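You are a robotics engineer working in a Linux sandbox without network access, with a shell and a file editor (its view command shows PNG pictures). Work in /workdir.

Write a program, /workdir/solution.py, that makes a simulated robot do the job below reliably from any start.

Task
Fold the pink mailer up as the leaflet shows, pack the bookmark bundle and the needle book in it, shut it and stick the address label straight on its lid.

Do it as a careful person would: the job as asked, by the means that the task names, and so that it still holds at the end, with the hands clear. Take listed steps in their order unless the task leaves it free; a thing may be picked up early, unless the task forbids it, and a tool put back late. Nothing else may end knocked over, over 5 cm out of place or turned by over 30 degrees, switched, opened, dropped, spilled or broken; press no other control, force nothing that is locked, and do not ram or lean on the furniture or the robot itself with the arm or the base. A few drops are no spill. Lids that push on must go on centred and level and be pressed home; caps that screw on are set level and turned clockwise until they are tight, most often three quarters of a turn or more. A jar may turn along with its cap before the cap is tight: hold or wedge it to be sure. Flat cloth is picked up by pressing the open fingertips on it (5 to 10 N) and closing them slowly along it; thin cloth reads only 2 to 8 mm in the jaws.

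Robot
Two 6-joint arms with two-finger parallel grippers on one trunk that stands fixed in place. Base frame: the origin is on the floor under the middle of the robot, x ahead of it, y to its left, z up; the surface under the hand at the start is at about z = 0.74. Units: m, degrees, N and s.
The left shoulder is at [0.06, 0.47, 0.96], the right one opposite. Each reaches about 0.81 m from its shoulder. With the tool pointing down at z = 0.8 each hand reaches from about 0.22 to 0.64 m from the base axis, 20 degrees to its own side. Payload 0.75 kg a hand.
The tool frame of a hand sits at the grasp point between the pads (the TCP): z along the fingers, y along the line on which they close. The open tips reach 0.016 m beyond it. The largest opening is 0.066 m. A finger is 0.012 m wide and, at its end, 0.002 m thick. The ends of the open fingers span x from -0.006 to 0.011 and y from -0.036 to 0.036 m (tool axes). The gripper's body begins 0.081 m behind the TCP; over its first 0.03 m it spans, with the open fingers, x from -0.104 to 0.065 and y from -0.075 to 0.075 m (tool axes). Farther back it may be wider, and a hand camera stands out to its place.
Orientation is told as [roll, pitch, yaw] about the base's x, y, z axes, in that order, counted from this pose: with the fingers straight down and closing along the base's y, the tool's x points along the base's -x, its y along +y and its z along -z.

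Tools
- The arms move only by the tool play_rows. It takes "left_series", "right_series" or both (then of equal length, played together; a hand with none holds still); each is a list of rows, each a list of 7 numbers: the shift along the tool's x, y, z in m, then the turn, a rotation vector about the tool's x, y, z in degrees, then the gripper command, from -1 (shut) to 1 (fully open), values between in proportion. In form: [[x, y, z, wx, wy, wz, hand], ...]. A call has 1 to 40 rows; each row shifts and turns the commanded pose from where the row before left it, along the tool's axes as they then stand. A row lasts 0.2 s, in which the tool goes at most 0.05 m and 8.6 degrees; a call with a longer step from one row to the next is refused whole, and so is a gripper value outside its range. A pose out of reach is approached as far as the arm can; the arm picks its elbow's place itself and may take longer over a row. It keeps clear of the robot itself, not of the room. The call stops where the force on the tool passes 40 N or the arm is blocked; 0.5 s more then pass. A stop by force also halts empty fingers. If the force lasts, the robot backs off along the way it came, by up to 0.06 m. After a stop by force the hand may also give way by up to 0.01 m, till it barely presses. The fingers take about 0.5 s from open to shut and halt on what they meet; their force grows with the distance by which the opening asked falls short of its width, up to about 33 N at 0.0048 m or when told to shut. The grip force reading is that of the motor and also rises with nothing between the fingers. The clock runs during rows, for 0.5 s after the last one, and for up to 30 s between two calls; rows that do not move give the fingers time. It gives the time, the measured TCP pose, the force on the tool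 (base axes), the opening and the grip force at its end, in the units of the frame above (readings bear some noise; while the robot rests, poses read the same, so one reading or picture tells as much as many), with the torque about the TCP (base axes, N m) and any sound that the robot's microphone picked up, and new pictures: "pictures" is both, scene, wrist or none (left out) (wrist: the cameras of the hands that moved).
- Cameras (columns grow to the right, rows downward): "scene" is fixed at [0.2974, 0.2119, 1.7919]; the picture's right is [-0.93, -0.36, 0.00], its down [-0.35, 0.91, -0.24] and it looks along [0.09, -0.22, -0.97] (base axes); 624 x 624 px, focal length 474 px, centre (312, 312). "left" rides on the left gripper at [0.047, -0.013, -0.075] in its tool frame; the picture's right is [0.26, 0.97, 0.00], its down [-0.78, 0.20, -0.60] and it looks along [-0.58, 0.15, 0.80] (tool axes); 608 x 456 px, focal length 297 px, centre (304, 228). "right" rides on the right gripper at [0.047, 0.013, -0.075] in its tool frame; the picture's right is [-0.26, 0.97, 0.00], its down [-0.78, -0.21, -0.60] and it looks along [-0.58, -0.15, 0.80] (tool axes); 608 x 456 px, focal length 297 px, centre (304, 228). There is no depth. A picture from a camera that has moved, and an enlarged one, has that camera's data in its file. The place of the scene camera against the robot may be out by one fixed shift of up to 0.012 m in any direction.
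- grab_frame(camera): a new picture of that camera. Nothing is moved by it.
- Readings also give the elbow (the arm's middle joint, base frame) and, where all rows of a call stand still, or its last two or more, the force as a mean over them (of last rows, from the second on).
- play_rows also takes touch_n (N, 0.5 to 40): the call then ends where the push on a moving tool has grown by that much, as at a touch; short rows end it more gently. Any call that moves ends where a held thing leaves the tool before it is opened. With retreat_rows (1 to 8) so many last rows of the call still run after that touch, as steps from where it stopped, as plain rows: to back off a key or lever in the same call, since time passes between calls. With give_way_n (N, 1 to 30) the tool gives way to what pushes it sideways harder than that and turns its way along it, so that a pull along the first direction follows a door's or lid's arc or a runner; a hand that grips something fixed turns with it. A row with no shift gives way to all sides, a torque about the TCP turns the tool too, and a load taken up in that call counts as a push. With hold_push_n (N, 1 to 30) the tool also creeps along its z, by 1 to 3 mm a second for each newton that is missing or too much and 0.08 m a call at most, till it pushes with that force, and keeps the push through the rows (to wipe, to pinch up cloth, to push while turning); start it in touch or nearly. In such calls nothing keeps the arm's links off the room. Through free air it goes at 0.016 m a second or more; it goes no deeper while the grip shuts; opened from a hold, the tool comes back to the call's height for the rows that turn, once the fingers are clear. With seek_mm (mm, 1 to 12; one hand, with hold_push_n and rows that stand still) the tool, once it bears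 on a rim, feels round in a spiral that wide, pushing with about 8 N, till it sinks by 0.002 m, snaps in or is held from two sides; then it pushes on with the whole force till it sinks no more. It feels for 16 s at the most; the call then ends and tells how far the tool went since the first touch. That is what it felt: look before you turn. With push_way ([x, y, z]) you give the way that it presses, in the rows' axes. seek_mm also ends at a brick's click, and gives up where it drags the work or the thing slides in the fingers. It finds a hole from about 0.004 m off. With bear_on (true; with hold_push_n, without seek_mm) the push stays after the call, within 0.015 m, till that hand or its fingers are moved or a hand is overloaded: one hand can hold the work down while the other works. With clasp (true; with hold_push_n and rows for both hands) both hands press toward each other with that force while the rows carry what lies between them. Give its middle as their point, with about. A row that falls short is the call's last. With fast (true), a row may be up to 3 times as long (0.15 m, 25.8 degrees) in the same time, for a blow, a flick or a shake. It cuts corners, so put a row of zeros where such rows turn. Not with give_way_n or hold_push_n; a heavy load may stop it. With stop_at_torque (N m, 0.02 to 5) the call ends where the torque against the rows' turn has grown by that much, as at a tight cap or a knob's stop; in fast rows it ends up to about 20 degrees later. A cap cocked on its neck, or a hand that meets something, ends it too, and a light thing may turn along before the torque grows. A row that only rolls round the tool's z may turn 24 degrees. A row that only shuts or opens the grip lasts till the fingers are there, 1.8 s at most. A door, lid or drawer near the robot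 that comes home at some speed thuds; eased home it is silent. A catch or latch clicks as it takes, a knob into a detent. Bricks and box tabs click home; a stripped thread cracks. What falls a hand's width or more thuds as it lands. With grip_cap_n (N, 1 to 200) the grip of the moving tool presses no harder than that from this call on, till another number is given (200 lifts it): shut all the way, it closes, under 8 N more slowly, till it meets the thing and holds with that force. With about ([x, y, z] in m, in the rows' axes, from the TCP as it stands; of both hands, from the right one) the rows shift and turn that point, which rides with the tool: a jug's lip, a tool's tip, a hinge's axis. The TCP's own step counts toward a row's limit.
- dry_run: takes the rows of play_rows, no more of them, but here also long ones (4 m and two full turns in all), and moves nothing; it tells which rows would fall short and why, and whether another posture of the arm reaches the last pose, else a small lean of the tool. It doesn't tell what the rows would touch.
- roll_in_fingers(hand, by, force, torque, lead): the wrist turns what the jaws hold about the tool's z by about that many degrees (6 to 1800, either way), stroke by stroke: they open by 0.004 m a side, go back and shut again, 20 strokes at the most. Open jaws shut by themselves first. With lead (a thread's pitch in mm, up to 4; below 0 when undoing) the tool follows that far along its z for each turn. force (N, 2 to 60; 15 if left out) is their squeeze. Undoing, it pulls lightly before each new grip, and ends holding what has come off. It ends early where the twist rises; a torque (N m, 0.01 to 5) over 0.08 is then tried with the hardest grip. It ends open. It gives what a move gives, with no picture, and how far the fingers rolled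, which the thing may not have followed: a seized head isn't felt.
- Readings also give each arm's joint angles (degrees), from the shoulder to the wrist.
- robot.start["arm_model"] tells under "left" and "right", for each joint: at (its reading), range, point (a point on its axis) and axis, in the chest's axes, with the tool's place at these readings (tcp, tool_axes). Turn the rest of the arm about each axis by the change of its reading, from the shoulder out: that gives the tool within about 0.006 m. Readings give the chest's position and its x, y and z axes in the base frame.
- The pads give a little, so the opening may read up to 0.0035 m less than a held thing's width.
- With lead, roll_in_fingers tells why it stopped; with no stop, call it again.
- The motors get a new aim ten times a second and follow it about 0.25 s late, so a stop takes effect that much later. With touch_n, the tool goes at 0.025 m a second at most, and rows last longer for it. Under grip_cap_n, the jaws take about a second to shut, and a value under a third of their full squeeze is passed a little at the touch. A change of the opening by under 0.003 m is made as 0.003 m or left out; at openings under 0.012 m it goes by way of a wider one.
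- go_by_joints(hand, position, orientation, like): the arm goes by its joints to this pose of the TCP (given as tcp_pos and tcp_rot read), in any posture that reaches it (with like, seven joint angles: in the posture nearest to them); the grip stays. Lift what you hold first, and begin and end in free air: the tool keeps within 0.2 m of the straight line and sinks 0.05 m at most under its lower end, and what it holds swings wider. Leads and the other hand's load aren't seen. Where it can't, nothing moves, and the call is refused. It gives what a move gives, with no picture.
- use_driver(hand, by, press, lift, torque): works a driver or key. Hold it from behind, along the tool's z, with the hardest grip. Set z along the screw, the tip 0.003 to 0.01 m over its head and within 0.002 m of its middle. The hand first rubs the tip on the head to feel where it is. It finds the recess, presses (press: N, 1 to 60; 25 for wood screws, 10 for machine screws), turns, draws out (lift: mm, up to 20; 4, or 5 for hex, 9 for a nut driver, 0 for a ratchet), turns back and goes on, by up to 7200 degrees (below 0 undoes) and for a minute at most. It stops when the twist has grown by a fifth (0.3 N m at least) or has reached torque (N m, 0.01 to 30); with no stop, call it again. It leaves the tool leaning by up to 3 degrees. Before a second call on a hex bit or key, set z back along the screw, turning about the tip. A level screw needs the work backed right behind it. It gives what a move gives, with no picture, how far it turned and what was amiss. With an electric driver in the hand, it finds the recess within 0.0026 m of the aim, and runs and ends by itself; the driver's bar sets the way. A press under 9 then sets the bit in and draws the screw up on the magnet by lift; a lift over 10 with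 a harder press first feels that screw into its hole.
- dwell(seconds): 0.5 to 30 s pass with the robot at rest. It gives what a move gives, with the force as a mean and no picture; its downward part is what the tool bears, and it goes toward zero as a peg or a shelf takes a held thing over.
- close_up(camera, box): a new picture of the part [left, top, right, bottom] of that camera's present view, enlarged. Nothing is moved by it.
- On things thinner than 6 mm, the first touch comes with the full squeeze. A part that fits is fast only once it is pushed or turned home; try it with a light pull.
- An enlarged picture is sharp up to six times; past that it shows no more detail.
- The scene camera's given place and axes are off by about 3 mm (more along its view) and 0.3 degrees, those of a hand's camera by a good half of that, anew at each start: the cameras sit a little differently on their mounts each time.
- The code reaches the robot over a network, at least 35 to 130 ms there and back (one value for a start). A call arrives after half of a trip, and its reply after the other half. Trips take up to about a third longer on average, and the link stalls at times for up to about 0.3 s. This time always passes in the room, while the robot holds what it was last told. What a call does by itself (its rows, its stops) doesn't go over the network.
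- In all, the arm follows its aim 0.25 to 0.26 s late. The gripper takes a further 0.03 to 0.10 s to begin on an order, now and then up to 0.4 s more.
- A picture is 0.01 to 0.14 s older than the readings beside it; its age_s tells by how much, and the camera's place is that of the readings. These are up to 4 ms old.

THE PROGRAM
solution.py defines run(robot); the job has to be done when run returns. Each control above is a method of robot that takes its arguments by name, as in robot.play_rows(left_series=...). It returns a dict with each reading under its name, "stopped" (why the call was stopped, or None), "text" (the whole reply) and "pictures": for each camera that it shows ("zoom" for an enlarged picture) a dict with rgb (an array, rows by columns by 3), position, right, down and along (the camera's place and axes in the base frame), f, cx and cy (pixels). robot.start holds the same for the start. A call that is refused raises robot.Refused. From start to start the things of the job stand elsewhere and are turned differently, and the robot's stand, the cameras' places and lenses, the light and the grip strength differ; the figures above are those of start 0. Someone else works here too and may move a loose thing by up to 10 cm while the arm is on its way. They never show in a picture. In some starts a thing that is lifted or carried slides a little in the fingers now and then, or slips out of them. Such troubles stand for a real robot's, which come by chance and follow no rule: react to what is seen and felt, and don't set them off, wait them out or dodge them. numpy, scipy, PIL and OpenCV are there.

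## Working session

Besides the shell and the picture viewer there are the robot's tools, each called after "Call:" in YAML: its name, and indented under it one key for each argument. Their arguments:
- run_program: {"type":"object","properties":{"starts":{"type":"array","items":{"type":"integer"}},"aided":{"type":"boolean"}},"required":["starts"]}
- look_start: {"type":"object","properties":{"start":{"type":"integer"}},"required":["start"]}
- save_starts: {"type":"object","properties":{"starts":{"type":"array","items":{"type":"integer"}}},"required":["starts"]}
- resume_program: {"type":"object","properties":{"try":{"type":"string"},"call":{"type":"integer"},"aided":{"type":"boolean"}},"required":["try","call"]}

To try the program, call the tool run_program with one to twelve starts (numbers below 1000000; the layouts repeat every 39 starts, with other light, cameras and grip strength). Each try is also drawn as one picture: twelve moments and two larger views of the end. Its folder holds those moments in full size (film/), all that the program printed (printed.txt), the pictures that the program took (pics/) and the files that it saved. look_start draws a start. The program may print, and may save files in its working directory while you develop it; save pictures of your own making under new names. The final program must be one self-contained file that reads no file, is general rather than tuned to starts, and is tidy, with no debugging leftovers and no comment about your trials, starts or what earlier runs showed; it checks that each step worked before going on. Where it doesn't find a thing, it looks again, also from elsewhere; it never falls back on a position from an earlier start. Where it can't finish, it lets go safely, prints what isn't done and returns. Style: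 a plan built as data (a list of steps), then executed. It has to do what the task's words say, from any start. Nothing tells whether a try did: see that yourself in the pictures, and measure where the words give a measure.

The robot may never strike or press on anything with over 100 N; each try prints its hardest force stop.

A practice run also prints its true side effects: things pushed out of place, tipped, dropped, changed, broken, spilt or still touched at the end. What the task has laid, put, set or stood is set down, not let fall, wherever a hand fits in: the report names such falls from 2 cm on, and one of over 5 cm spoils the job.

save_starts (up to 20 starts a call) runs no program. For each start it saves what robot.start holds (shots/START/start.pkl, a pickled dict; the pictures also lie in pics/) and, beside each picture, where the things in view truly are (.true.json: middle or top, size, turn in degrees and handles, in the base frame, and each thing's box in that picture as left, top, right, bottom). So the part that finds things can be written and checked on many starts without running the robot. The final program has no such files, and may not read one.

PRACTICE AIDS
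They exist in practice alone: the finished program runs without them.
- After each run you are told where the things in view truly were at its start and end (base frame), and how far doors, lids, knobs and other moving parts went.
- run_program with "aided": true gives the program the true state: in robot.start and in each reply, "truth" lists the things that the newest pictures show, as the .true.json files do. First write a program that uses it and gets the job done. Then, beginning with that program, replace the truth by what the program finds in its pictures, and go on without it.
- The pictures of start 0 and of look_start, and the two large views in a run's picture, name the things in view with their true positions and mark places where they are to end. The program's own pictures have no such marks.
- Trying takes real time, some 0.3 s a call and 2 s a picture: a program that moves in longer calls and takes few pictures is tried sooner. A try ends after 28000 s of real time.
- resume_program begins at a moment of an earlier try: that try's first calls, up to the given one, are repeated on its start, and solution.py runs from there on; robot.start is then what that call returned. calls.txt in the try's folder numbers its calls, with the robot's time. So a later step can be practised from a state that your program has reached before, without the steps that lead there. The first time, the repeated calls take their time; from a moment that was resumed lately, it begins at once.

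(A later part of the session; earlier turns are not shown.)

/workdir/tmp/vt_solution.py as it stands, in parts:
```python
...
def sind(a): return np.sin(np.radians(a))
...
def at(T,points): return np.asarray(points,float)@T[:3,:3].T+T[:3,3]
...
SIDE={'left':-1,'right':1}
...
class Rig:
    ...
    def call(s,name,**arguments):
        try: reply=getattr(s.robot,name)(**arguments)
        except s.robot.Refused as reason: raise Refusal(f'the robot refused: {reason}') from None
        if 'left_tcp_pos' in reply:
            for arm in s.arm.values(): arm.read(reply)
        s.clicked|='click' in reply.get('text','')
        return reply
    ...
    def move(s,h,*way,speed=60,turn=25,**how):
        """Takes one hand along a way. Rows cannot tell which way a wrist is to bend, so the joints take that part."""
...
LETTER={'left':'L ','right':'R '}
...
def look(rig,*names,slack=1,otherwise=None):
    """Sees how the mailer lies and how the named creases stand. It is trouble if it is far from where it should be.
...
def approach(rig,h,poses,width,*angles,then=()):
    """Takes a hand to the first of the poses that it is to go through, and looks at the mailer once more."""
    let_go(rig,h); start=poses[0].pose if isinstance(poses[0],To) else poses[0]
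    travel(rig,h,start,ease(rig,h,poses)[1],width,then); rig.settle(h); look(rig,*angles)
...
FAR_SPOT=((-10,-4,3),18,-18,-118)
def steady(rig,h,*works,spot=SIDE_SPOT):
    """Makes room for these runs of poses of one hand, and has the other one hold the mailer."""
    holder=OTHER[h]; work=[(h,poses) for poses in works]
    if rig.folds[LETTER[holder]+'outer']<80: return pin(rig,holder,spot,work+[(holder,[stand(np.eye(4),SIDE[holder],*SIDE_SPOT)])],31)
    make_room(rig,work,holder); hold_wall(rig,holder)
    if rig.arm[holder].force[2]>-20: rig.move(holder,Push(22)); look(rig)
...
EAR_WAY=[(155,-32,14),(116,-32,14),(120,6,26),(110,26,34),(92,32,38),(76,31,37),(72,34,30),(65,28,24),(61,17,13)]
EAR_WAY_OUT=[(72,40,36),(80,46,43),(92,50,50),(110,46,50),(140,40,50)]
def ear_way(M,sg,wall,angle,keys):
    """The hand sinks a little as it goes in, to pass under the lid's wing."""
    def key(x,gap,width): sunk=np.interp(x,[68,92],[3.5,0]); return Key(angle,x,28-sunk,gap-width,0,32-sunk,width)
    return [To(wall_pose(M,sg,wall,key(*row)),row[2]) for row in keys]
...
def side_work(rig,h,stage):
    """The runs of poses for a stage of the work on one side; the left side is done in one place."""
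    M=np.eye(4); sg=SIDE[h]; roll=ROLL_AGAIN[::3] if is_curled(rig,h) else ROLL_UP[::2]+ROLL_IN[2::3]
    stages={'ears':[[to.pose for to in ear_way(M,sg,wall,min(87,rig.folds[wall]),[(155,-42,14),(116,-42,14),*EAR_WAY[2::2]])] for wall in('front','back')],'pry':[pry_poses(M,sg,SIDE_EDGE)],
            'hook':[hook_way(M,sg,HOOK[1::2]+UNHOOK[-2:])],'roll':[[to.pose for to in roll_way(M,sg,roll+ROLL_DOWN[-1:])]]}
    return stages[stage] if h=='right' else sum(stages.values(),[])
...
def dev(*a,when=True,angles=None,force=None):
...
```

```bash
cd /workdir; cat src/b_arms.py src/c_mailer.py; cat src/f_hold.py
```

```text
## Driving the soft arms
PLAY=np.array([.13,.60,.35,.12,.12,.10])  # how far friction lets each joint trail its command
STIFFNESS=np.radians([150,530,450,156,74,21.])*1000  # N mm a degree
class Trouble(Exception):
    """A step went otherwise than it should."""
class OutOfReach(Trouble):
    """An arm cannot take a pose."""
class Refusal(Trouble):
    """The robot would not do what it was told."""
# A way is a list of poses and of these. What is left out stays as it is.
To=namedtuple('To','pose width force',defaults=(None,None))
Swing=namedtuple('Swing','posture')
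Grip=namedtuple('Grip','width rows',defaults=(3,))
Push=namedtuple('Push','down')
class Arm:
    """One arm. Its posture reads q, is wanted at q_wanted and is commanded to q_told."""
    def __init__(s,h,reply):
        s.h=h; s.offset=s.usual_offset=np.zeros(6); s.mount=np.eye(4); s.heading=np.zeros(6); s.holds=None; s.carries=None; s.held_width=0; s.told=[]; s.q_expected=None
        s.read(reply); s.width=s.opening; s.resync()
    def read(s,reply): s.q=refine(s.h,read_pose(reply,s.h),read_joints(reply,s.h)); s.opening=reply[s.h+'_opening']*1000
    def resync(s): s.q_told=s.q.copy(); s.q_wanted=s.q.copy(); s.force=np.zeros(3)
    def tip(s,q=None): return fk(s.h,(s.q if q is None else q)+s.offset)@TIP
    def goal(s): return s.tip(s.q_wanted)
    def lag(s): return (s.goal()-s.tip())[:3,3]
    def is_gripping(s): return s.opening>s.width+2.5
    def correct(s,change):
        """Takes note that in this posture the hand is truly off by change."""
        q=s.q+s.offset; s.offset=refine(s.h,change@fk(s.h,q),q)-s.q
    def lacking(s,way):
        """The push along way that would take the fingertips to where they are wanted."""
        J=way@jacobian(s.h,s.q+s.offset,s.tip()[:3,3])[0]; return way@s.lag()/np.radians(J@(J/STIFFNESS))
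    def solve(s,T,near=None,bend=0):
        """The posture for a pose of the fingertips: with the wrist bent that way, or else next to near."""
        found=[q-s.offset for q in ik(s.h,T@inv(TIP))]; found=[q for q in found if np.all(q>LIMITS[:,0]+1.5) and np.all(q<LIMITS[:,1]-1.5)]
        if not found: raise OutOfReach(f'the {s.h} hand cannot reach {T[:3,3].round()}')
        near=s.q_wanted if near is None else near
        return min(found,key=lambda q:-bend*q[4] if bend else np.abs(q-near).sum())
    def swing(s,start,end):
        """Postures from start to end, a row apart. The forearm rolls only while the wrist is bent."""
        t=np.linspace(0,1,101); fine=start+np.outer(t,end-start)
        share=np.cumsum(np.minimum(np.abs(fine[:,4]),20)**2+1); roll=start[3]+(end[3]-start[3])*(share-share[0])/(share[-1]-share[0])
        fine[:,5]=np.clip(fine[:,5]+fine[:,3]-roll,-173,173); fine[:,3]=roll
        tips=[s.tip(q) for q in fine[::10]]; gaps=np.array([apart(A,B) for A,B in zip(tips,tips[1:])])
        rows=np.r_[0,np.cumsum(np.max([gaps[:,0]/35,gaps[:,1]/6.5,np.abs(np.diff(fine[::10],axis=0)).max(1)/9],0))]+t[::10]*1e-6
        picks=np.interp(np.linspace(0,rows[-1],int(rows[-1])+2)[1:],rows,t[::10])
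        return np.array([np.interp(picks,t,joint) for joint in fine.T]).T
    def line(s,q,end,speed,turn):
        """Postures along the straight line from q to the pose end, each with its share of the way."""
        start=s.tip(q); length,angle=apart(start,end); n=np.ceil(max(length/(speed*.2),angle/(turn*.2),1)); t=0
        while t<1-1e-9:
            step=min(1/n,1-t)
            while np.abs((ahead:=s.solve(between(start,end,t+step),q))-q).max()>=9:
                step/=2
                if step<.02/n: raise OutOfReach(f'the {s.h} wrist cannot follow to {end[:3,3].round()}')
            t,q=t+step,ahead
            yield t,q
    def plan(s,way,speed,turn):
        """The posture, opening and force for each row of a way."""
        states=[(s.q_wanted,s.width,s.force)]
        for part in way:
            q,width,force=states[-1]
            if isinstance(part,Grip): states+=[(q,part.width,force)]*part.rows
            elif isinstance(part,Push): states+=[(q,width,force*(1-t)-t*part.down*EZ) for t in (1/3,2/3,1)]
            elif isinstance(part,Swing): states+=[(x,width,force) for x in s.swing(q,part.posture)]
            else:
                part=part if isinstance(part,To) else To(part)
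                wider=0 if part.width is None else part.width-width; end=force if part.force is None else np.array(part.force,float)
                states+=[(x,width+t*wider,force*(1-t)+t*end) for t,x in s.line(q,part.pose,speed,turn)]
        return states[1:]
    def rows(s,states):
        """The rows that lead the soft, sticky joints through these states."""
        rows=[]; s.q_expected=s.q.copy(); s.told=[]
        for q,width,force in states:
            load=jacobian(s.h,q+s.offset,s.tip(q)[:3,3])[0].T@force/STIFFNESS
            change=np.where(np.abs(q-s.q_wanted)>.03,q-s.q_wanted,load) if force.any() else q-s.q_expected
            moving=np.abs(change)>(.005 if force.any() else .03)
            s.heading=np.where(moving,np.sign(change),s.heading); s.q_expected=np.where(moving,q,s.q_expected)
            told=q+PLAY*s.heading+load; start=fk(s.h,s.q_told); length,angle=apart(start,fk(s.h,told)); excess=max(length/48,angle/8.3)
            if excess>1: told=s.q_told+(told-s.q_told)*.97/excess
            step=inv(start)@fk(s.h,told)
            rows.append(np.r_[step[:3,3]/1000,rotvec(step[:3,:3]),np.clip(width/33-1,-1,1)].tolist())
            s.q_told,s.q_wanted,s.force,s.width=told,q,force,width; s.told.append(told)
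        return rows
    def trim(s):
        """Learns from a move through free air how far the robot's command has drifted from q_told."""
        drift=between(np.eye(4),inv(fk(s.h,s.q_expected))@fk(s.h,s.q),.7); s.q_told=refine(s.h,fk(s.h,s.q_told)@drift,s.q_told)
class Rig:
    """The robot and what is known of the things before it."""
    def __init__(s,robot):
        s.robot=robot; s.arm={h:Arm(h,robot.start) for h in HANDS}; s.scene=robot.start['pictures']['scene']; s.scene_pose=camera_pose(s.scene)
        s.mailer=WORK_AREA; s.folds=dict.fromkeys(PANELS,0); s.things={}; s.far_end=575; s.clicked=False; s.locked=set()
    def call(s,name,**arguments):
        try: reply=getattr(s.robot,name)(**arguments)
        except s.robot.Refused as reason: raise Refusal(f'the robot refused: {reason}') from None
        if 'left_tcp_pos' in reply:
            for arm in s.arm.values(): arm.read(reply)
        s.clicked|='click' in reply.get('text','')
        return reply
    def play(s,states,free=False,wait=0,**options):
        """Plays rows for one or both hands. Any stop lets both arms go slack, so their pushes are taken up again."""
        n=max(map(len,states.values()))+wait; states={h:x+x[-1:]*(n-len(x)) for h,x in states.items()}; done=breaks=0
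        while done<n:
            reply=s.call('play_rows',**{h+'_series':s.arm[h].rows(x[done:done+40]) for h,x in states.items()},**options)
            stop,short=reply['stopped'],re.search(r'out of reach.*?row (\d+)',reply['text'])
            if not stop and not short: done+=40; continue
            breaks+=1
            if breaks>6 or (stop and 'left the tool' not in stop):
                for arm in s.arm.values(): arm.resync()
                raise Trouble('a hand was stopped')
            if stop:
                for arm in s.arm.values(): arm.q_told=arm.q.copy()
                idle={h+'_series':arm.rows([(arm.q_wanted,arm.width,arm.force)]*2) for h,arm in s.arm.items() if h not in states}
                if idle: s.call('play_rows',**idle)
                done=min(done+int(re.search(r'row (\d+)',stop+' row 1')[1])-1,n-1)
            else:
                for h in states: s.arm[h].q_told=s.arm[h].told[int(short[1])-1]
                done+=int(short[1])
        for h in states:
            arm=s.arm[h]; length,angle=apart(arm.tip(),arm.goal())
            if length>45 or angle>15 or abs(arm.q[3]-arm.q_wanted[3])>100:
                dev('astray',arm.q.round(),arm.q_wanted.round()); arm.resync(); raise Trouble(f'the {h} hand is not where it was sent')
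            if free and not arm.force.any(): arm.trim()
    def move(s,h,*way,speed=60,turn=25,**how):
        """Takes one hand along a way. Rows cannot tell which way a wrist is to bend, so the joints take that part."""
        arm=s.arm[h]; states=arm.plan(way,speed,turn)
        while True:
            bends=np.array([q[4] for q,_,_ in states])*np.sign(arm.q_wanted[4]); beyond=np.flatnonzero(bends<-7)
            if not len(beyond): return s.play({h:states},**how)
            before=np.flatnonzero(bends[:beyond[0]]>7); states,first=states[beyond[0]:],states[:before.max(initial=-1)+1]
            if first: s.play({h:first},free=True)
            s.go_by_joints(h,states[0][0])
    def go_by_joints(s,h,q):
        arm=s.arm[h]; T=fk(h,q); sg=SIDE[h]; turn=Rotation.from_matrix(T[:3,:3]@DOWN).as_euler('xyz',degrees=True)
        reply=s.call('go_by_joints',hand=h,position=(T[:3,3]/1000).tolist(),orientation=turn.tolist(),like=np.insert(q*[sg,1,1,sg,1,sg],2,0).tolist()); arm.resync()
        dev('by joints',(arm.q-q).round(1))
        if reply['stopped']: raise Trouble(f'the {h} arm was stopped')
        arm.q_told,arm.q_wanted=q,q
    def settle(s,h):
        """Brings a free hand to rest where it is wanted."""
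        arm=s.arm[h]
        for _ in range(4):
            s.move(h,Grip(arm.width,2),free=True); length,angle=apart(arm.tip(),arm.goal())
            if length<3 and angle<1: return
        dev('unsettled',h,round(length),round(angle,1))
        if length>10: raise Trouble(f'something is in the way of the {h} hand')
## The mailer
TABLE=740
THICK=2.8
LETTER={'left':'L ','right':'R '}
def mirrored(half): return half+[(-x,y) for x,y in half[::-1]]
def make_panels():
    """For each panel: its parent, a point on its crease, the way from there into it, and its outline when flat."""
    ear=[(87.4,54.5),(130.5,54.5),(134.6,58.8),(134.6,92.3),(109.5,106.7),(87.4,108.2)]
    panels={'base':(None,None,None,mirrored([(90.8,-51.5),(90.8,51.5)])),
     'front':('base',(0,-51.5),(0,-1),mirrored([(.01,-99.3),(5.5,-100.8),(9.5,-104.8),(11,-110.3),(88,-110.3),(88,-51.5)])),
     'back':('base',(0,51.5),(0,1),mirrored([(88,51.5),(88,110.5)])),
     'lid':('back',(0,110.5),(0,1),mirrored([(80,110.5),(80,209.9)])),
     'tuck':('lid',(0,209.9),(0,1),mirrored([(74.8,209.9),(74.8,241),(73,248.8),(68.2,255.8),(61.2,260.3),(53,262)]))}
    for h in HANDS:
        side,sg=LETTER[h],SIDE[h]
        flaps=[('front ear','front',87.4,[(x,-y) for x,y in ear[::-1]]),('back ear','back',87.4,ear),
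         ('outer','base',90.8,[(90.8,-53),(149.8,-53),(149.8,53),(90.8,53)]),('top',side+'outer',149.8,[(149.8,-48.7),(156.6,-48.7),(156.6,48.7),(149.8,48.7)]),
         ('inner',side+'top',156.6,[(156.6,-48.4),(213.3,-45.6),(213.3,-10),(216.2,-8),(216.2,8),(213.3,10),(213.3,45.6),(156.6,48.4)]),
         ('wing','lid',79.5,[(79.5,112),(86.5,113.7),(94.7,117),(102.7,122.2),(112.7,131.6),(120.6,141.6),(129.1,155),(129.1,185.5),(79.5,203)])]
        for name,parent,crease,polygon in flaps: panels[side+name]=(parent,(sg*crease,0),(sg,0),[(sg*x,y) for x,y in polygon][::sg])
    return panels
PANELS=make_panels()
def folded(name,folds):
    """Takes points of the flat panel to where they are with these crease angles."""
    parent,point,way,_=PANELS[name]
    if parent is None: return np.eye(4)
    crease=shift(*point,THICK/2)
    return folded(parent,folds)@crease@pose(R=rotation(folds.get(name,0)*np.array([way[1],-way[0],0])))@inv(crease)
def fill(polygon,step=8):
    low,high=np.min(polygon,0),np.max(polygon,0); grid=np.mgrid[low[0]:high[0]:step,low[1]:high[1]:step].reshape(2,-1).T
    inside=[p for p in grid if cv2.pointPolygonTest(np.array(polygon,'f4'),tuple(p.tolist()),False)>=0]; points=np.vstack([*inside,outline(polygon,step)[0]])
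    return np.c_[points,np.full(len(points),THICK/2)]
CARD={name:fill(panel[3]) for name,panel in PANELS.items()}
def card_points(folds): return np.vstack([at(folded(name,folds),points) for name,points in CARD.items()])
def on_table(x,y,yaw): return shift(x,y,TABLE)@Rz(yaw)
## Holding and moving the mailer
# Hand poses are written for the right hand in the mailer's frame; sg = -1 mirrors them for the left one.
def posed(frame,sg,point,along,closing,camera,offset=0):
    mirror=np.array([sg,1,1]); return frame@hand(mirror*point,mirror*along,mirror*closing,mirror*camera,offset)
def stand(M,sg,point,tilt,azimuth,roll):
    """Shut fingers on a point, leaning toward azimuth (0: their own side, 90: the lid)."""
    along=lean(tilt,azimuth); top=-lean(90-tilt,azimuth+180)
    camera=cosd(roll)*top+sind(roll)*np.array([-sind(azimuth),cosd(azimuth),0]); T=posed(M,sg,np.array(point,float),along,np.cross(along,camera),camera)
    return up(T,np.abs(T[2,:2])@[5.8,2.2])
def wall_grip(M,sg):
    """Fingers astride the side wall that is nearest, from above."""
    return posed(M,sg,np.array([87.4,-6,20]),lean(28,-90)-.07*EX,EX,EY)
def approach(rig,h,poses,width,*angles,then=()):
    """Takes a hand to the first of the poses that it is to go through, and looks at the mailer once more."""
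    let_go(rig,h); start=poses[0].pose if isinstance(poses[0],To) else poses[0]
    travel(rig,h,start,ease(rig,h,poses)[1],width,then); rig.settle(h); look(rig,*angles)
def pinch(rig,h,thickness,what,*way,slack=2.5,**how):
    """Shuts the fingers and checks that they hold something this thick."""
    arm=rig.arm[h]; arm.held_width=thickness; rig.move(h,*way,Grip(0,5),**how)
    dev('pinch',what,round(arm.opening,1))
    if abs(arm.opening-thickness)>slack: raise Trouble(f'the fingers missed the {what}')
def unpinch(rig,h,width,*then,**how):
    rig.arm[h].held_width=0; rig.move(h,Push(0),Grip(width),*then,grip_cap_n=200,**how)
def hold_floor(rig,h,spot,force=25,onward=()):
    """One hand pins the mailer to the table."""
    arm=rig.arm[h]
    if arm.holds==spot: return
    T=stand(rig.mailer,SIDE[h],*spot); approach(rig,h,[up(T,40),T,*onward],0,then=[up(T,12)])
    T=stand(rig.mailer,SIDE[h],*spot); rig.move(h,up(T,6),T,Push(force),speed=20); arm.holds=spot; dev('hold',h,force=h)
    if arm.lag()[2]<-5: raise Trouble(f'the {h} hand did not get down on the mailer')
def hold_wall(rig,h):
    """One hand takes the mailer by a side wall."""
    arm=rig.arm[h]
    if arm.holds=='wall': return
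    park(rig,OTHER[h]); T=wall_grip(rig.mailer,SIDE[h]); approach(rig,h,[back(T,62),T],30)
    T=wall_grip(rig.mailer,SIDE[h]); rig.move(h,back(T,45),T); arm.holds='wall'; pinch(rig,h,9.6,'side wall')
def let_go(rig,h):
    arm=rig.arm[h]; holds,arm.holds=arm.holds,None
    if holds=='wall': unpinch(rig,h,28,back(arm.goal(),62))
    elif holds: rig.move(h,Push(0),back(arm.goal(),25),speed=100)
PARKED={h:stand(on_table(300,0,-90),SIDE[h],(400,0,170),5,30,90) for h in HANDS}
def is_parked(rig,h): return apart(PARKED[h],rig.arm[h].goal())[0]<15
def park(rig,h):
    let_go(rig,h)
    if not is_parked(rig,h): travel(rig,h,PARKED[h],1,then=[] if rig.arm[h].carries else [Grip(66,1)])
def drag(rig,hands,goal):
    """Slides the mailer over the mat with these hands, which pull against the friction of their own push."""
    start=rig.mailer; length,angle=apart(start,goal); shares=np.linspace(0,1,int(max(length/10,angle/3))+4)[1:]; states={h:[] for h in hands}
    for h in hands:
        arm=rig.arm[h]; grip=inv(start)@arm.goal(); q=arm.q_wanted; way=((goal-start)@grip)[:3,3]; pull=-.45*arm.force[2]*way/(np.linalg.norm(way)+3)
        for t in shares:
            q=arm.solve(between(start,goal,t)@grip,q); states[h].append((q,arm.width,arm.force+pull))
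    rig.mailer=goal; rig.play(states,wait=2)
    for h in hands: dev('dragged',h,force=h)
def best_spot(rig,h,spots,folds,goal=None):
    """A spot for shut fingers that keeps the hand clear of the card with these folds, and that it can take to goal."""
    card=at(rig.mailer,card_points(folds)); raised=cKDTree(np.vstack([card[card[:,2]>TABLE+12],[0,0,0]]))
    def rate(spot):
        T=stand(rig.mailer,SIDE[h],*spot); end=T if goal is None else stand(goal,SIDE[h],*spot)
        return min(ease(rig,h,[up(T,40),T,end],width=0)[0],ease(rig,h,[T],raised,width=0)[0])
    rating,spot=first_good(spots,rate); dev('spot',h,round(rating),spot); dev('tight spot',h,round(rating),spot,when=rating<8)
    return spot
SLIDE_SPOTS=[((x,y,3),tilt,azimuth,roll) for x,y in((170,0),(120,0),(110,75),(105,160)) for tilt in(15,30,42) for azimuth in(0,45,-45,80) for roll in(0,90,-90,180)]
def slide(rig,goal):
    """Both hands press on the flat sides of the blank and slide it to goal."""
    for h in HANDS: park(rig,h)
    for h in HANDS: spot=best_spot(rig,h,SLIDE_SPOTS,rig.folds,goal); hold_floor(rig,h,spot,14,[stand(goal,SIDE[h],*spot)])
    drag(rig,HANDS,goal)
    for h in HANDS: let_go(rig,h)
def make_room(rig,work,holder=None):
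    """Moves the mailer, if need be, to where there is room for the work: by the holder's wall, if that stands."""
    look(rig)
    for _ in range(2):
        rating,goal=place_for(rig,work+([(holder,[wall_grip(np.eye(4),SIDE[holder])])] if holder else []))
        dev('place',round(rating),goal[:2,3],round(yaw_of(goal)),when=goal is not rig.mailer); dev('tight place',round(rating),when=rating<9)
        if goal is rig.mailer: return
        if holder: hold_wall(rig,holder); rig.move(holder,Push(1)); drag(rig,[holder],goal); rig.move(holder,Push(22))
        else: slide(rig,goal)
        look(rig,slack=4); length,angle=apart(goal,rig.mailer)
        if length<8 and angle<3: return
def pin(rig,h,spot,work,force):
    """Makes room for the work and has this hand pin the mailer's base."""
    if rig.arm[h].holds!=spot: make_room(rig,[*work,(h,[stand(np.eye(4),SIDE[h],*spot)])]); park(rig,OTHER[h]); hold_floor(rig,h,spot,force); look(rig)
SIDE_SPOT=((42,-4,3),32,-5,-140)
FAR_SPOT=((-10,-4,3),18,-18,-118)
def steady(rig,h,*works,spot=SIDE_SPOT):
    """Makes room for these runs of poses of one hand, and has the other one hold the mailer."""
    holder=OTHER[h]; work=[(h,poses) for poses in works]
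    if rig.folds[LETTER[holder]+'outer']<80: return pin(rig,holder,spot,work+[(holder,[stand(np.eye(4),SIDE[holder],*SIDE_SPOT)])],31)
    make_room(rig,work,holder); hold_wall(rig,holder)
    if rig.arm[holder].force[2]>-20: rig.move(holder,Push(22)); look(rig)
def withdraw(rig):
    """After a mishap, takes the hands out of the mailer: first the working one, then the one that holds it."""
    for h in sorted(HANDS,key=lambda h:rig.arm[h].holds is not None):
        arm=rig.arm[h]
        try:
            if arm.holds: let_go(rig,h)
            elif arm.carries and arm.carries.name in ITEMS: put_back(rig,h)
            elif not arm.carries and (arm.is_gripping() or room_test(rig,h)(arm.q,arm.opening)<15):
                arm.resync(); unpinch(rig,h,max(arm.opening,min(arm.opening+25,40)),back(arm.goal(),60))
        except Trouble as trouble: print(f'While drawing back: {trouble}.')
```

```bash
cd /workdir; ls runs | tail -20; cat build.py; cat tr.sh; grep -n "" runs/091_start40/log.txt | sed -n 1,5p; grep -n "squeezed\|TROUBLE\|NOT DONE\|STEP\|step" runs/091_start40/log.txt | head -60
```

```text
089_start25
089_start27
089_start29
089_start3
089_start30
089_start32
089_start34
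089_start7
090_start34
091_start0
091_start34
091_start35
091_start37
091_start38
091_start40
091_start41
091_start42
092_start0
093_start0
094_start0
"""python3 build.py [truth] [quiet] [resume=RUN:STEP] [stop=N] [tries=N] [extra=file] -> dev version of solution.py"""
import sys,glob,pickle,os
o=dict(a.split('=') if '=' in a else (a,1) for a in sys.argv[1:])
s=''.join(open(f).read() for f in sorted(glob.glob('/workdir/src/[a-h]*_*.py')))
if 'truth' in o: s+=open('/workdir/dev/truth.py').read()
if 'extra' in o: s+=open(o['extra']).read()
s+=open('/workdir/src/i_plan.py').read()+open('/workdir/dev/hook.py').read()
if 'truth' not in o and os.path.exists('/workdir/dev/spy.py'): s+=open('/workdir/dev/spy.py').read()
if 'after' in o: s+=open(o['after']).read()
R=None
if 'resume' in o:
    run,step=o['resume'].split(':'); run=os.path.basename(glob.glob(f"/workdir/runs/{int(run.split(chr(46))[0]):03d}_start"+(run.split(chr(46))[1] if chr(46) in run else "*"))[0]); R=(run,int(step))
    print('resume',run,'call',pickle.load(open('/workdir/runs/%s/step%02d.pkl'%R,'rb'))['rig']['n'])
s+=f"RESUME={R}; STOP={o.get('stop',99)}; VERBOSE={'quiet' not in o}; TRIES={o.get('tries','TRIES')}; AIDED=False\n"
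compile(s,'solution.py','exec'); open(o.get('out','/workdir/solution.py'),'w').write(s)
# sh tr.sh RUN : troubles of each start
for d in /workdir/runs/$1_start*; do echo "=== ${d##*/} $(tail -1 $d/log.txt | cut -c1-30) $(grep -c . $d/printed.txt)"; awk '/ == /{step=$4} /tight|NOTE|TROUBLE|stop:|unsettled|astray|unsure|NOT DONE/ && !/held thing/ {k=step $3 $4; if($3=="NOTE")k=step; if(k!=last)print "  step" step, substr($0,1,125); last=k}' $d/log.txt; done
1:0 0 == 0 find the things
2:4 6 blank 2124 30
3:6 10 sight left 450 12
4:7 10 sight right 542 52
5:9 13 sight left 976 9
24:37 42 TROUBLE the mailer has moved
26:41 46 NOT DONE raise the back wall
182:380 544 squeezed 13.4 lag[-1  1  1] F[-4 -4  1]
187:399 568 squeezed 12.9 lag[ 13 -17  -6] F[-9 -6  5]
189:403 571 TROUBLE the mailer has moved
190:404 573 NOT DONE fold the left back ear in
207:457 651 squeezed 13.4 lag[ 10 -11  -4] F[-10  -9   5]
254:571 815 squeezed 11.8 lag[-2 -2  4] F[-2  5 -8]
260:591 839 squeezed 13.4 lag[-1 -3  1] F[ 5 -6  5]
308:684 941 TROUBLE the mailer has moved
310:688 945 NOT DONE bend the tuck flap
331:767 1059 squeezed
343:822 1135 squeezed
370:875 1200 TROUBLE the needle book has moved
373:877 1200 NOT DONE pack the needle book
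```

```bash
cd /workdir; sed -n 178,212p runs/091_start40/log.txt | cut -c1-220; echo; for r in 080 087 089 091; do for d in runs/${r}_start*; do echo -n "${d##*/}: "; grep "squeezed [0-9]" $d/log.txt | sed 's/.*squeezed \([0-9.]*\).*lag\(\[[^]]*\]\).*/\1\2/' | tr '\n' ' '; echo; done; done
```

```text
365 521 hold right lag[-2 -1  0] F[-6  3 19]
368 521 look (0.4,-0.2,-0.0) err(2.3,8.0,0.2) 946/16
374 528 look (0.4,-0.5,0.1) err(1.7,7.3,0.3) 1237/27 front=88/88(e88,s1) LFE=-4/-4(e-5,s1)
377 534 stop: stopped in row 3 (left hand): the held thing left the tool; the commanded pose is now the 
380 544 squeezed 13.4 lag[-1  1  1] F[-4 -4  1]
384 547 look (1.5,1.5,-0.6) err(1.2,7.4,0.7) 1194/17 LFE=92/93(e94,s1)
384 547 == 6 fold the left back ear in
387 547 look (0.1,0.0,-0.0) err(1.3,7.5,0.7) 1179/20 front=88/88(e89,s1) back=82/83(e82,s1) LBE=-34/-34(e-34,s1)
395 554 look (0.0,-0.3,-0.0) err(1.3,7.2,0.6) 1130/9 back=82/83(e82,s1) LBE=-34/-34(e-34,s1)
399 568 squeezed 12.9 lag[ 13 -17  -6] F[-9 -6  5]
403 571 look (-5.5,-15.0,9.6) err(3.5,7.1,0.2) 857/19 LBE=93/30(e94,s1)
403 571 TROUBLE the mailer has moved
404 573 NOT DONE fold the left back ear in
407 573 look (0.6,4.7,0.0) err(3.1,6.8,0.2) 866/18 front=106/88(e99,s2) back=89/89(e90,s1) LBE=96/30(e93,s1)
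410 573 look (-0.2,0.0,-0.0) err(2.9,6.9,0.2) 832/21 front=107/88(e106,s2) LBE=98/30(e96,s2)
410 573 place 11 [340. -90.] -100
412 587 spot left 16 ((170, 0, 3), 15, 0, 0)
418 592 look (0.4,-0.8,-0.0) err(3.3,6.1,0.2) 1222/21 front=89/88(e107,s1) LBE=98/30(e98,s5)
419 594 hold left lag[ 0 -1  0] F[6 3 9]
419 594 spot right 16 ((105, 160, 3), 15, 80, 180)
426 601 look (-0.9,0.0,0.0) err(2.4,6.1,0.2) 899/23 LBE=98/30(e98,s5)
427 603 hold right lag[-2  1  3] F[-3  5  7]
428 606 dragged left lag[ 0 -1  0] F[-2 -6 10]
428 606 dragged right lag[-2  4  3] F[-13  15   4]
433 609 look (-0.1,5.1,2.1) err(1.8,7.4,0.1) 995/23 LBE=98/30(e98,s5)
441 626 look (0.1,0.2,0.1) err(1.9,7.6,0.2) 900/15 LBE=97/30(e98,s2)
442 629 hold right lag[-1  1  0] F[-4  2 16]
445 629 look (0.2,-0.1,-0.0) err(2.2,7.4,0.2) 886/14 LBE=98/30(e98,s2)
453 637 look (0.3,-0.4,0.0) err(2.5,7.1,0.2) 936/19 back=85/85(e87,s1) LBE=30/30(e98,s1)
457 651 squeezed 13.4 lag[ 10 -11  -4] F[-10  -9   5]
461 654 look (2.9,1.2,-1.5) err(2.1,7.9,0.7) 1080/23 LBE=94/86(e94,s1)
461 654 == 7 raise the left side
464 654 look (-0.2,0.2,-0.0) err(1.9,8.1,0.7) 1097/18
472 674 look (-0.6,-0.5,-0.2) err(1.3,7.6,0.5) 798/9
473 677 hold right lag[-2  0  1] F[ 3 -3 23]

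080_start1: 11.5[2 1 3] 12.6[ 19 -16   1] 13.9[ 11 -10   5] 12.4[-4  0  2] 12.6[ 1 -2  2] 
080_start10: 11.2[4 1 4] 11.6[ 6 -6 -2] 11.6[-4  0  3] 11.8[-7 -8  1] 
080_start15: 12.2[2 0 2] 11.5[ 6 -6  1] 11.8[-3 -1  3] 14.1[-4 -3  3] 
080_start28: 11.6[2 1 4] 11.2[ 3 -3  1] 11.9[-4 -1  2] 13.5[-5 -5  4] 
080_start36: 13.2[1 2 3] 12.0[ 3 -4  1] 11.7[-1 -1  2] 13.2[-2 -2  4] 
080_start46: 11.3[1 0 2] 13.3[ 3 -3  1] 11.6[-4  0  5] 13.0[-4 -6  1] 
080_start50: 12.8[ 1 -1  1] 12.5[10 -7  4] 11.6[-3  1  4] 13.0[-1  0  4] 
080_start65: 11.9[ 4 -1  5] 11.4[ 4 -5  3] 11.7[-3  0  2] 11.7[-3 -4  2] 
087_start13: 13.4[ 1 -1  0] 13.2[ 1 -3  3] 11.8[-2 -1  2] 14.3[-5 -6 -1] 
087_start18: 12.8[2 1 3] 13.4[ 2 -4 -2] 13.4[-5 -1  5] 13.1[-8 -4  2] 
087_start19: 
087_start20: 11.3[3 0 3] 12.7[ 5 -4 -3] 12.1[ 0 -1  2] 12.1[-2 -2  1] 
087_start22: 11.3[3 1 3] 12.7[ 19 -15  -3] 12.0[ 5 -2  2] 12.3[-3 -1  1] 13.0[-3 -3  0] 
087_start23: 12.2[1 1 4] 13.0[11 -9  5] 13.3[-6  0  4] 12.7[-2 -3  2] 
087_start4: 12.0[ 2 -1  4] 12.4[11 -8  6] 11.3[-6  3  3] 13.2[-3 -2  0] 
087_start6: 12.2[3 1 1] 13.5[12 -8  5] 11.9[-3 -2  5] 14.0[-2  1 -1] 
087_start8: 11.5[ 3 -1  2] 14.3[ 13 -11  -1] 12.3[14 -9  4] 13.2[-3  0  2] 12.6[-4 -1  3] 
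087_start9: 11.5[2 2 3] 11.5[ 11 -11   3] 13.3[-4 -1  2] 11.8[ 0 -2  1] 
089_start11: 12.3[3 1 4] 13.4[10 -8  0] 13.4[-3 -1  3] 12.9[-1 -2 -3] 
089_start17: 12.0[1 3 4] 12.9[ 2 -4 -1] 12.6[-2  2  5] 12.8[-3 -3  2] 
089_start19: 12.0[2 3 2] 11.6[ 3 -3  1] 12.8[-1  0  1] 14.0[-1 -1  1] 
089_start23: 11.7[1 2 4] 13.0[12 -9 -2] 11.7[-4 -2  6] 12.2[ 2 -1 -2] 
089_start25: 12.3[2 2 3] 13.8[ 8 -7  5] 12.6[-5  0  3] 13.2[-2 -3 -3] 
089_start27: 11.8[1 1 2] 13.0[ 6 -5 -1] 13.5[-4 -4  3] 11.8[-1 -2  3] 
089_start29: 11.7[2 1 2] 13.0[ 5 -3  1] 13.1[-4 -1  4] 13.1[-1 -2  3] 
089_start3: 11.6[0 3 3] 11.6[ 9 -6  2] 11.6[-2 -1  3] 13.0[ 0 -2  1] 
089_start30: 11.2[4 4 2] 11.7[ 6 -4  1] 12.1[-1 -1  1] 14.3[-2 -3  1] 
089_start32: 11.8[2 2 4] 12.7[-1 -3  0] 11.3[-3 -1  3] 12.7[-4 -2  2] 
089_start34: 13.0[2 2 3] 11.9[ 3 -4  1] 12.1[-2 -4  0] 12.8[-2 -3  2] 
089_start7: 11.6[0 3 2] 13.2[ 6 -6  2] 11.9[-5 -3  2] 12.7[-2 -2  3] 
091_start0: 11.8[1 1 3] 13.3[ 6 -6  3] 
091_start34: 11.7[3 3 3] 13.2[ 3 -3 -2] 12.8[-2 -2  1] 13.0[-2 -2  1] 
091_start35: 11.9[1 4 3] 12.8[ 2 -2  2] 12.6[-1 -2  0] 12.6[-1 -3 -6] 
091_start37: 12.6[0 0 2] 12.6[ 2 -4 -4] 12.6[-4 -2  6] 13.0[ 0 -3 -2] 
091_start38: 11.2[2 3 3] 13.3[ 4 -3  4] 11.2[-1 -3  2] 13.0[ 0 -4  2] 
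091_start40: 13.4[-1  1  1] 12.9[ 13 -17  -6] 13.4[ 10 -11  -4] 11.8[-2 -2  4] 13.4[-1 -3  1] 
091_start41: 12.2[1 1 3] 13.7[ 9 -9  1] 11.5[-4 -2  4] 13.8[-1 -4 -4] 
091_start42: 12.1[2 2 3] 13.6[ 9 -5  3] 12.4[-2 -1  1] 13.9[-1 -1  2] 
```

```bash
cd /workdir; cat tmp/see.py; cat dev/hook.py; cat dev/spy.py; cat tmp/t36.py
```

```text
"""python3 tmp/see.py RUN.START height cols calls... : recorded views (new format), with the fit drawn if -f"""
from vt import *
def rload(f):
    d=pickle.load(open(f,'rb')); V=[]
    for c,T,doubt in d['views']:
        c['rgb']=cv2.imdecode(c['rgb'],1); v=View(c,T,(1,1)); v.doubt=doubt; V.append(v)
    return d,V
def rdir(a): return glob.glob(f'/workdir/runs/{int(a.split(".")[0]):03d}_start{a.split(".")[1]}')[0]
if __name__=='__main__':
    A=[a for a in sys.argv[1:] if a!='-f']; R=rdir(A[0]); h=int(A[1]); cols=int(A[2]); rows=[]
    for n in A[3:]:
        f=min(glob.glob(R+'/rec_*'),key=lambda f:abs(int(f.split('rec_')[1][:4])-int(n))); d,V=rload(f)
        if '-f' in sys.argv and d['kind']=='look':
            fit=see_mailer(V,*d['args']); tf=true_folds(d['truth']); print(f[-13:],round(fit.explained),round(fit.stray),*[f'{ab(k)}={fit.folds[k]:.0f}/{v:.0f}' for k,v in tf.items() if abs(fit.folds[k]-v)>4]); r=draw(V,dict(pictures={i:v.picture for i,v in enumerate(V)}),fit,h)
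        else:
            r=np.hstack([cv2.resize(v.picture['rgb'][...,::-1],None,fx=h/v.picture['rgb'].shape[0],fy=h/v.picture['rgb'].shape[0],interpolation=cv2.INTER_AREA) for v in V])
        r=np.pad(r,((0,0),(0,4*h),(0,0)))[:,:int(3.7*h)].copy(); cv2.putText(r,f.split('rec_')[1][:-4],(4,16),0,.55,(0,255,255),2); rows.append(r)
    while len(rows)%cols: rows.append(rows[0]*0)
    cv2.imwrite('/workdir/tmp/sheet.png',np.vstack([np.hstack(rows[i:i+cols]) for i in range(0,len(rows),cols)]))
# ---------------------------------------------------------------- dev: logging, truth, recording, resume
import pickle,time,os
FAKE=False; RIG=None; LOG=None
NAMES={'front':'front wall','back':'back wall','lid':'lid','tuck':'tuck flap'}
for s_,n_ in(('R','right'),('L','left')):
    for a_,b_ in(('front ear','front ear'),('back ear','back ear'),('outer','outer wall'),('top','wall top'),('inner','inner wall'),('wing','lid wing')): NAMES[s_+' '+a_]=n_+' '+b_
_init,_call=Rig.__init__,Rig.call
def _init2(s,robot):
    global RIG; RIG=s; s.n=0; s.t=0; s.truth={}; s.fresh={}; s.step=''; _init(s,robot); s.truth={x['name']:x for x in robot.start.get('truth',[])}
def _call2(s,name,**k):
    s.n+=1; r=_call(s,name,**k); s.t=r.get('time_s',s.t)
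    if name in('play_rows','dwell','go_by_joints'): s.fresh={}; s.last=r
    if r.get('pictures'): t={x['name']:x for x in r.get('truth',[])}; s.truth.update(t); s.fresh.update(t)
    if r.get('stopped'): dev('stop:',r['stopped'][:90])
    for l in r.get('text','').split('\n'):
        if 'heard' in l: dev(l[:80])
        elif l and name in('play_rows','go_by_joints','dwell') and not l.startswith(('left_','right_','chest','time_s','stopped','stops so')) and 'joints allow' not in l: dev('NOTE',len(k.get('left_series',k.get('right_series',[]))),l[:200])
    return r
Rig.__init__,Rig.call=_init2,_call2
def ab(n): return ''.join(w[0] for w in n.split()).upper() if ' ' in n else n
def get_truth(rig,names):
    for cam in('scene','left','right'):
        if AIDED and not FAKE and not all(n in rig.fresh for n in names): rig.call('grab_frame',camera=cam)
    return rig.fresh if not FAKE else rig.truth
def true_folds(t): return {n:t['pink mailer '+v]['now'] for n,v in NAMES.items() if 'pink mailer '+v in t}
def true_pose(x): return shift(*np.array(x['centre'])*1000)@Rz(x['yaw'])
def true_mailer(t): x=t['pink mailer']; return on_table(x['centre'][0]*1000,x['centre'][1]*1000,x['yaw'])
def diff(A,B): D=inv(A)@B; return '(%.1f,%.1f,%.1f)'%(D[0,3],D[1,3],yaw_of(D))
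def dev(*a,when=True,angles=None,force=None):
    global LOG
    if not when: return
    rig=RIG; line=' '.join(map(str,a))
    if angles and AIDED and VERBOSE and not FAKE:
        names=[angles] if isinstance(angles,str) else angles; f=true_folds(get_truth(rig,['pink mailer '+NAMES[n] for n in names]))
        line+=' '+' '.join(f'{ab(n)}={f[n]:.0f}' for n in names if n in f)
    if force and not FAKE:
        R=rig.mailer[:3,:3].T; line+=' lag%s F%s'%((R@rig.arm[force].lag()).round().astype(int),(R@rig.last[force+'_contact_force']).round().astype(int))
    if FAKE: return rig.robot.note(line)
    LOG=LOG or open('log.txt','w'); LOG.write(f'{rig.n} {rig.t:.0f} {line}\n'); LOG.flush()
def state_of(rig): return dict(rig={n:v for n,v in rig.__dict__.items() if n not in('robot','arm')},arm={h:dict(a.__dict__) for h,a in rig.arm.items()})
def plain(x):
    if isinstance(x,Load): return ('Load',*x)
    return {k:plain(v) for k,v in x.items()} if isinstance(x,dict) else x
def restore(robot,d):
    global RIG
    rig=RIG=Rig.__new__(Rig); rig.locked=set(); rig.__dict__.update(d['rig']); rig.robot=robot; rig.arm={}
    for h in HANDS:
        a=rig.arm[h]=Arm.__new__(Arm); a.__dict__.update(d['arm'][h])
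        a.usual_offset=getattr(a,'usual_offset',a.offset)
        if a.carries: a.carries=Load(*a.carries[1:])
    return rig
def packed(c): return dict(c,rgb=cv2.imencode('.png',c['rgb'])[1])
def record(rig,kind,pictures,**k):
    if FAKE: return
    d=state_of(rig); d['rig']=dict(d['rig'],scene=dict(rig.scene,rgb=None),last=None)
    pickle.dump(plain(dict(d,kind=kind,pictures={n:packed(c) for n,c in pictures.items()},**k)),open(f'rec_{rig.n:04d}_{kind}.pkl','wb'))
def run(robot):
    global AIDED
    AIDED='truth' in robot.start; first=0
    if RESUME: rig=restore(robot,pickle.load(open('/workdir/runs/%s/step%02d.pkl'%RESUME,'rb'))); first=RESUME[1]
    else: rig=Rig(robot)
    t0=time.time()
    for number,step in list(enumerate(PLAN))[first:STOP]:
        rig.step=step.name; dev('==',number,step.name)
        if not FAKE: pickle.dump(plain(state_of(rig)),open('step%02d.pkl'%number,'wb'))
        if not carry_out(rig,step): print('FAILED',number,step.name); break
    else:
        if not FAKE: pickle.dump(plain(state_of(rig)),open('step%02d.pkl'%(number+1),'wb'))
    dev('== end')
    if not FAKE: print('calls',rig.n,'sim',round(rig.t),'real',round(time.time()-t0))
# ---------------------------------------------------------------- dev: records what vision saw and compares it with the truth
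_view_init=View.__init__
def _view_init2(s,picture,T,doubt): _view_init(s,picture,T,doubt); s.picture=picture
View.__init__=_view_init2
def keep(kind,views,**k):
    rig=RIG
    if rig is None or rig.robot is None: return
    rig.kept=getattr(rig,'kept',0)+1
    pickle.dump(dict(kind=kind,step=rig.step,n=rig.n,truth=dict(rig.fresh),views=[(dict(v.picture,rgb=cv2.imencode('.png',v.picture['rgb'],[cv2.IMWRITE_PNG_COMPRESSION,1])[1]),v.T,v.doubt) for v in views],**k),open(f'rec_{rig.n:04d}_{kind}.pkl','wb'))
_see,_look,_thing,_camera,_blank=see_mailer,look,search_thing,fit_camera,find_blank
def see_mailer(views,M,folds,names,slack,pivot=0):
    keep('look',views,args=(M,dict(folds),names,slack,pivot)); fit=_see(views,M,folds,names,slack,pivot); rig=RIG
    if rig is None or rig.robot is None: return fit
    t=rig.fresh; f=true_folds(t); sg=np.sqrt(np.diag(fit.covariance))
    err='err'+diff(true_mailer(t),fit.mailer) if 'pink mailer' in t else ''
    dev('look',diff(M,fit.mailer),err,f'{fit.explained:.0f}/{fit.stray:.0f}',*[f'{ab(n)}={fit.folds[n]:.0f}/{f.get(n,999):.0f}(e{folds[n]:.0f},s{s:.0f})' for n,s in zip(NAMED[1:],sg[4:]) if n in names or abs(f.get(n,fit.folds[n])-fit.folds[n])>12 or abs(fit.folds[n]-folds[n])>12])
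    return fit
def search_thing(views,name,T,extent,turn):
    keep('thing',views,args=(name,T,extent,turn)); F,seen=_thing(views,name,T,extent,turn)
    if RIG is None or RIG.robot is None: return F,seen
    x=RIG.fresh.get({'label':'address label','feeder':'address label','tray':'white order tray'}.get(name,name))
    if x: dev('thing',name,'err'+diff(true_pose(x),F),'z%.0f'%(x['centre'][2]*1000),x.get('tilt',''))
    return F,seen
def fit_camera(view,M,folds,doubt,start):
    keep(f'cal{getattr(RIG,"kept",0)}',[view],args=(M,dict(folds),doubt,start)); return _camera(view,M,folds,doubt,start)
from vt import *
names=[s.name for s in PLAN]
for r in sorted(glob.glob('/workdir/runs/089_*')+glob.glob('/workdir/runs/091_*')):
    seq={'back':{},'front':{}}
    for f in sorted(glob.glob(r+'/rec_*_look.pkl')):
        n=int(f.split('rec_')[1][:4])
        if n>640: break
        d=pickle.load(open(f,'rb')); t=true_folds(d['truth']); k=names.index(d['step'])
        for w in seq:
            if w in t: seq[w][k]=t[w]
    print(r[-11:].ljust(11),'B',' '.join(f"{seq['back'].get(k,0):3.0f}" for k in range(2,13)),' F',' '.join(f"{seq['front'].get(k,0):3.0f}" for k in range(4,13)))
```

```bash
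cd /workdir; cat > tmp/x_ear.py <<'EOF'
def snap(rig,tag):
    ims=[rig.call('grab_frame',camera=c)['pictures'][c]['rgb'] for c in('left','right')]
    p=project_scene(rig)
    z=rig.call('close_up',camera='scene',box=p)['pictures']['zoom']['rgb']
    ims=[cv2.resize(i,(int(i.shape[1]*456/i.shape[0]),456)) for i in ims+[z]]
    cv2.imwrite(f'snap_{rig.n:04d}_{tag}.png',np.hstack(ims)[...,::-1])
def project_scene(rig):
    c=rig.scene; P=at(rig.mailer,(-60,60,40))/1000-np.array(c['position'])
    u=c['cx']+c['f']*P@c['right']/(P@c['along']); v=c['cy']+c['f']*P@c['down']/(P@c['along'])
    return [int(u-60),int(v-60),int(u+60),int(v+60)]
def fold_ear(rig,h,wall):
    ear=LETTER[h]+wall+' ear'; look(rig,'front','back',ear); steady(rig,h,*side_work(rig,h,'ears'),spot=FAR_SPOT)
    def way(keys): return ear_way(rig.mailer,SIDE[h],wall,rig.folds[wall],keys)
    def way_behind_ear(): gap=min(-24,47*sind(rig.folds[ear])-14); return [(x,gap,width) for x,_,width in EAR_WAY[:2]]
    approach(rig,h,way(way_behind_ear()+EAR_WAY[2:]),14,wall,ear)
    for k in way_behind_ear()+EAR_WAY[2:]:
        rig.move(h,*way([k]),speed=40); snap(rig,'k'); dev('key',k,round(rig.arm[h].opening,1),rig.arm[h].q.round(),angles=(ear,wall,'lid',LETTER[h]+'wing'),force=h)
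    rig.call('dwell',seconds=6)
    dev('squeezed',round(rig.arm[h].opening,1),angles=(ear,wall),force=h); rig.folds.update({ear:94,wall:88}); rig.move(h,*way(EAR_WAY_OUT),speed=40)
EOF
python3 build.py resume=91.40:6 stop=7 tries=1 extra=tmp/x_ear.py
```

```text
resume 091_start40 call 384
```

Call:
resume_program:
  try: "091_start40"
  call: 384
  aided: true

```text
start 40: the program ran to its end; ended at 580 s after 52 calls; force stops 0; side effects: none; picture: runs/095_start40/film.png
truly, at the start (base frame, m): pink mailer middle [0.324, 0.002, 0.741], turned -99.0 degrees; bookmark bundle middle [0.444, 0.355, 0.753], turned 40.0 degrees; pink mailer inside top [0.328, 0.001, 0.743], turned -99.0 degrees; needle book middle [0.508, 0.272, 0.753], turned 34.0 degrees; address label middle [0.363, -0.39, 0.815], turned -95.0 degrees; pink mailer left inner wall middle [0.352, 0.185, 0.741], turned to -0.0 degrees (shut 90.0, open 0.0); pink mailer left wall top middle [0.347, 0.153, 0.741], turned to -0.0 degrees (shut 90.0, open 0.0); pink mailer left outer wall middle [0.342, 0.121, 0.741], turned to -0.0 degrees (shut 90.0, open 0.0); pink mailer left back ear middle [0.419, 0.098, 0.741], turned to 0.0 degrees (shut 90.0, open 0.0); pink mailer left front ear middle [0.262, 0.122, 0.741], turned to -0.0 degrees (shut 90.0, open 0.0); white order tray middle [0.477, 0.312, 0.746], turned 38.0 degrees; pink mailer left lid wing middle [0.498, 0.078, 0.741], turned to 0.0 degrees (shut 90.0, open 0.0); pink mailer right outer wall middle [0.306, -0.118, 0.741], turned to -0.0 degrees (shut 90.0, open 0.0); pink mailer right wall top middle [0.301, -0.15, 0.741], turned to -0.0 degrees (shut 90.0, open 0.0); pink mailer right back ear middle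 [0.387, -0.119, 0.741], turned to 0.0 degrees (shut 90.0, open 0.0); pink mailer right inner wall middle [0.297, -0.182, 0.741], turned to -0.0 degrees (shut 90.0, open 0.0)
truly, at the end (base frame, m): pink mailer middle [0.323, -0.081, 0.741], turned -91.0 degrees; bookmark bundle middle [0.444, 0.355, 0.753], turned 40.0 degrees; pink mailer inside top [0.327, -0.081, 0.743], turned -91.0 degrees; needle book middle [0.508, 0.272, 0.753], turned 34.0 degrees; address label middle [0.363, -0.39, 0.815], turned -95.0 degrees; pink mailer left back ear middle [0.369, 0.027, 0.77], turned to 19.6 degrees (shut 90.0, open 0.0); pink mailer front wall middle [0.271, -0.08, 0.771], turned to 88.0 degrees (shut 90.0, open 0.0); pink mailer back wall middle [0.375, -0.081, 0.771], turned to 89.1 degrees (shut 90.0, open 0.0); pink mailer left lid wing middle [0.402, 0.019, 0.843], turned to 1.1 degrees (shut 90.0, open 0.0); pink mailer left wall top middle [0.325, 0.073, 0.742], turned to 1.0 degrees (shut 90.0, open 0.0); pink mailer left outer wall middle [0.324, 0.04, 0.742], turned to 0.0 degrees (shut 90.0, open 0.0); pink mailer left inner wall middle [0.325, 0.105, 0.742], turned to 0.2 degrees (shut 90.0, open 0.0); pink mailer left front ear middle [0.294, 0.006, 0.77], turned to 93.0 degrees (shut 90.0, open 0.0); pink mailer lid middle [0.402, -0.081, 0.843], turned to -30.5 degrees (shut 90.0, open 0.0); pink mailer right front ear middle [0.263, -0.189, 0.769], turned to -15.9 degrees (shut 90.0, open 0.0); pink mailer right back ear middle [0.387, -0.187, 0.769], turned to -33.8 degrees (shut 90.0, open 0.0)
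truly, parts that move: pink mailer left inner wall turns from 90 (shut) to 0 (open) degrees: -0 at the start, -0 to 0.4 on the way, 0.2 at the end; pink mailer left wall top turns from 90 (shut) to 0 (open) degrees: -0 at the start, -0.2 to 1.3 on the way, 1 at the end; pink mailer left outer wall turns from 90 (shut) to 0 (open) degrees: -0 at the start, -7.6 to 0.4 on the way, 0 at the end; pink mailer left back ear turns from 90 (shut) to 0 (open) degrees: 0 at the start, -60.9 to 49.9 on the way, 19.6 at the end; pink mailer left front ear turns from 90 (shut) to 0 (open) degrees: -0 at the start, -33.6 to 160.9 on the way, 93 at the end; pink mailer left lid wing turns from 90 (shut) to 0 (open) degrees: 0 at the start, 0 to 2.7 on the way, 1.1 at the end; pink mailer right outer wall turns from 90 (shut) to 0 (open) degrees: -0 at the start, -0.1 to 2 on the way, 0.1 at the end; pink mailer right wall top turns from 90 (shut) to 0 (open) degrees: -0 at the start, -0.4 to 0.5 on the way, 0.5 at the end
Trouble: the mailer has moved.
FAILED 6 fold the left back ear in
calls 436 sim 580 real 44
```

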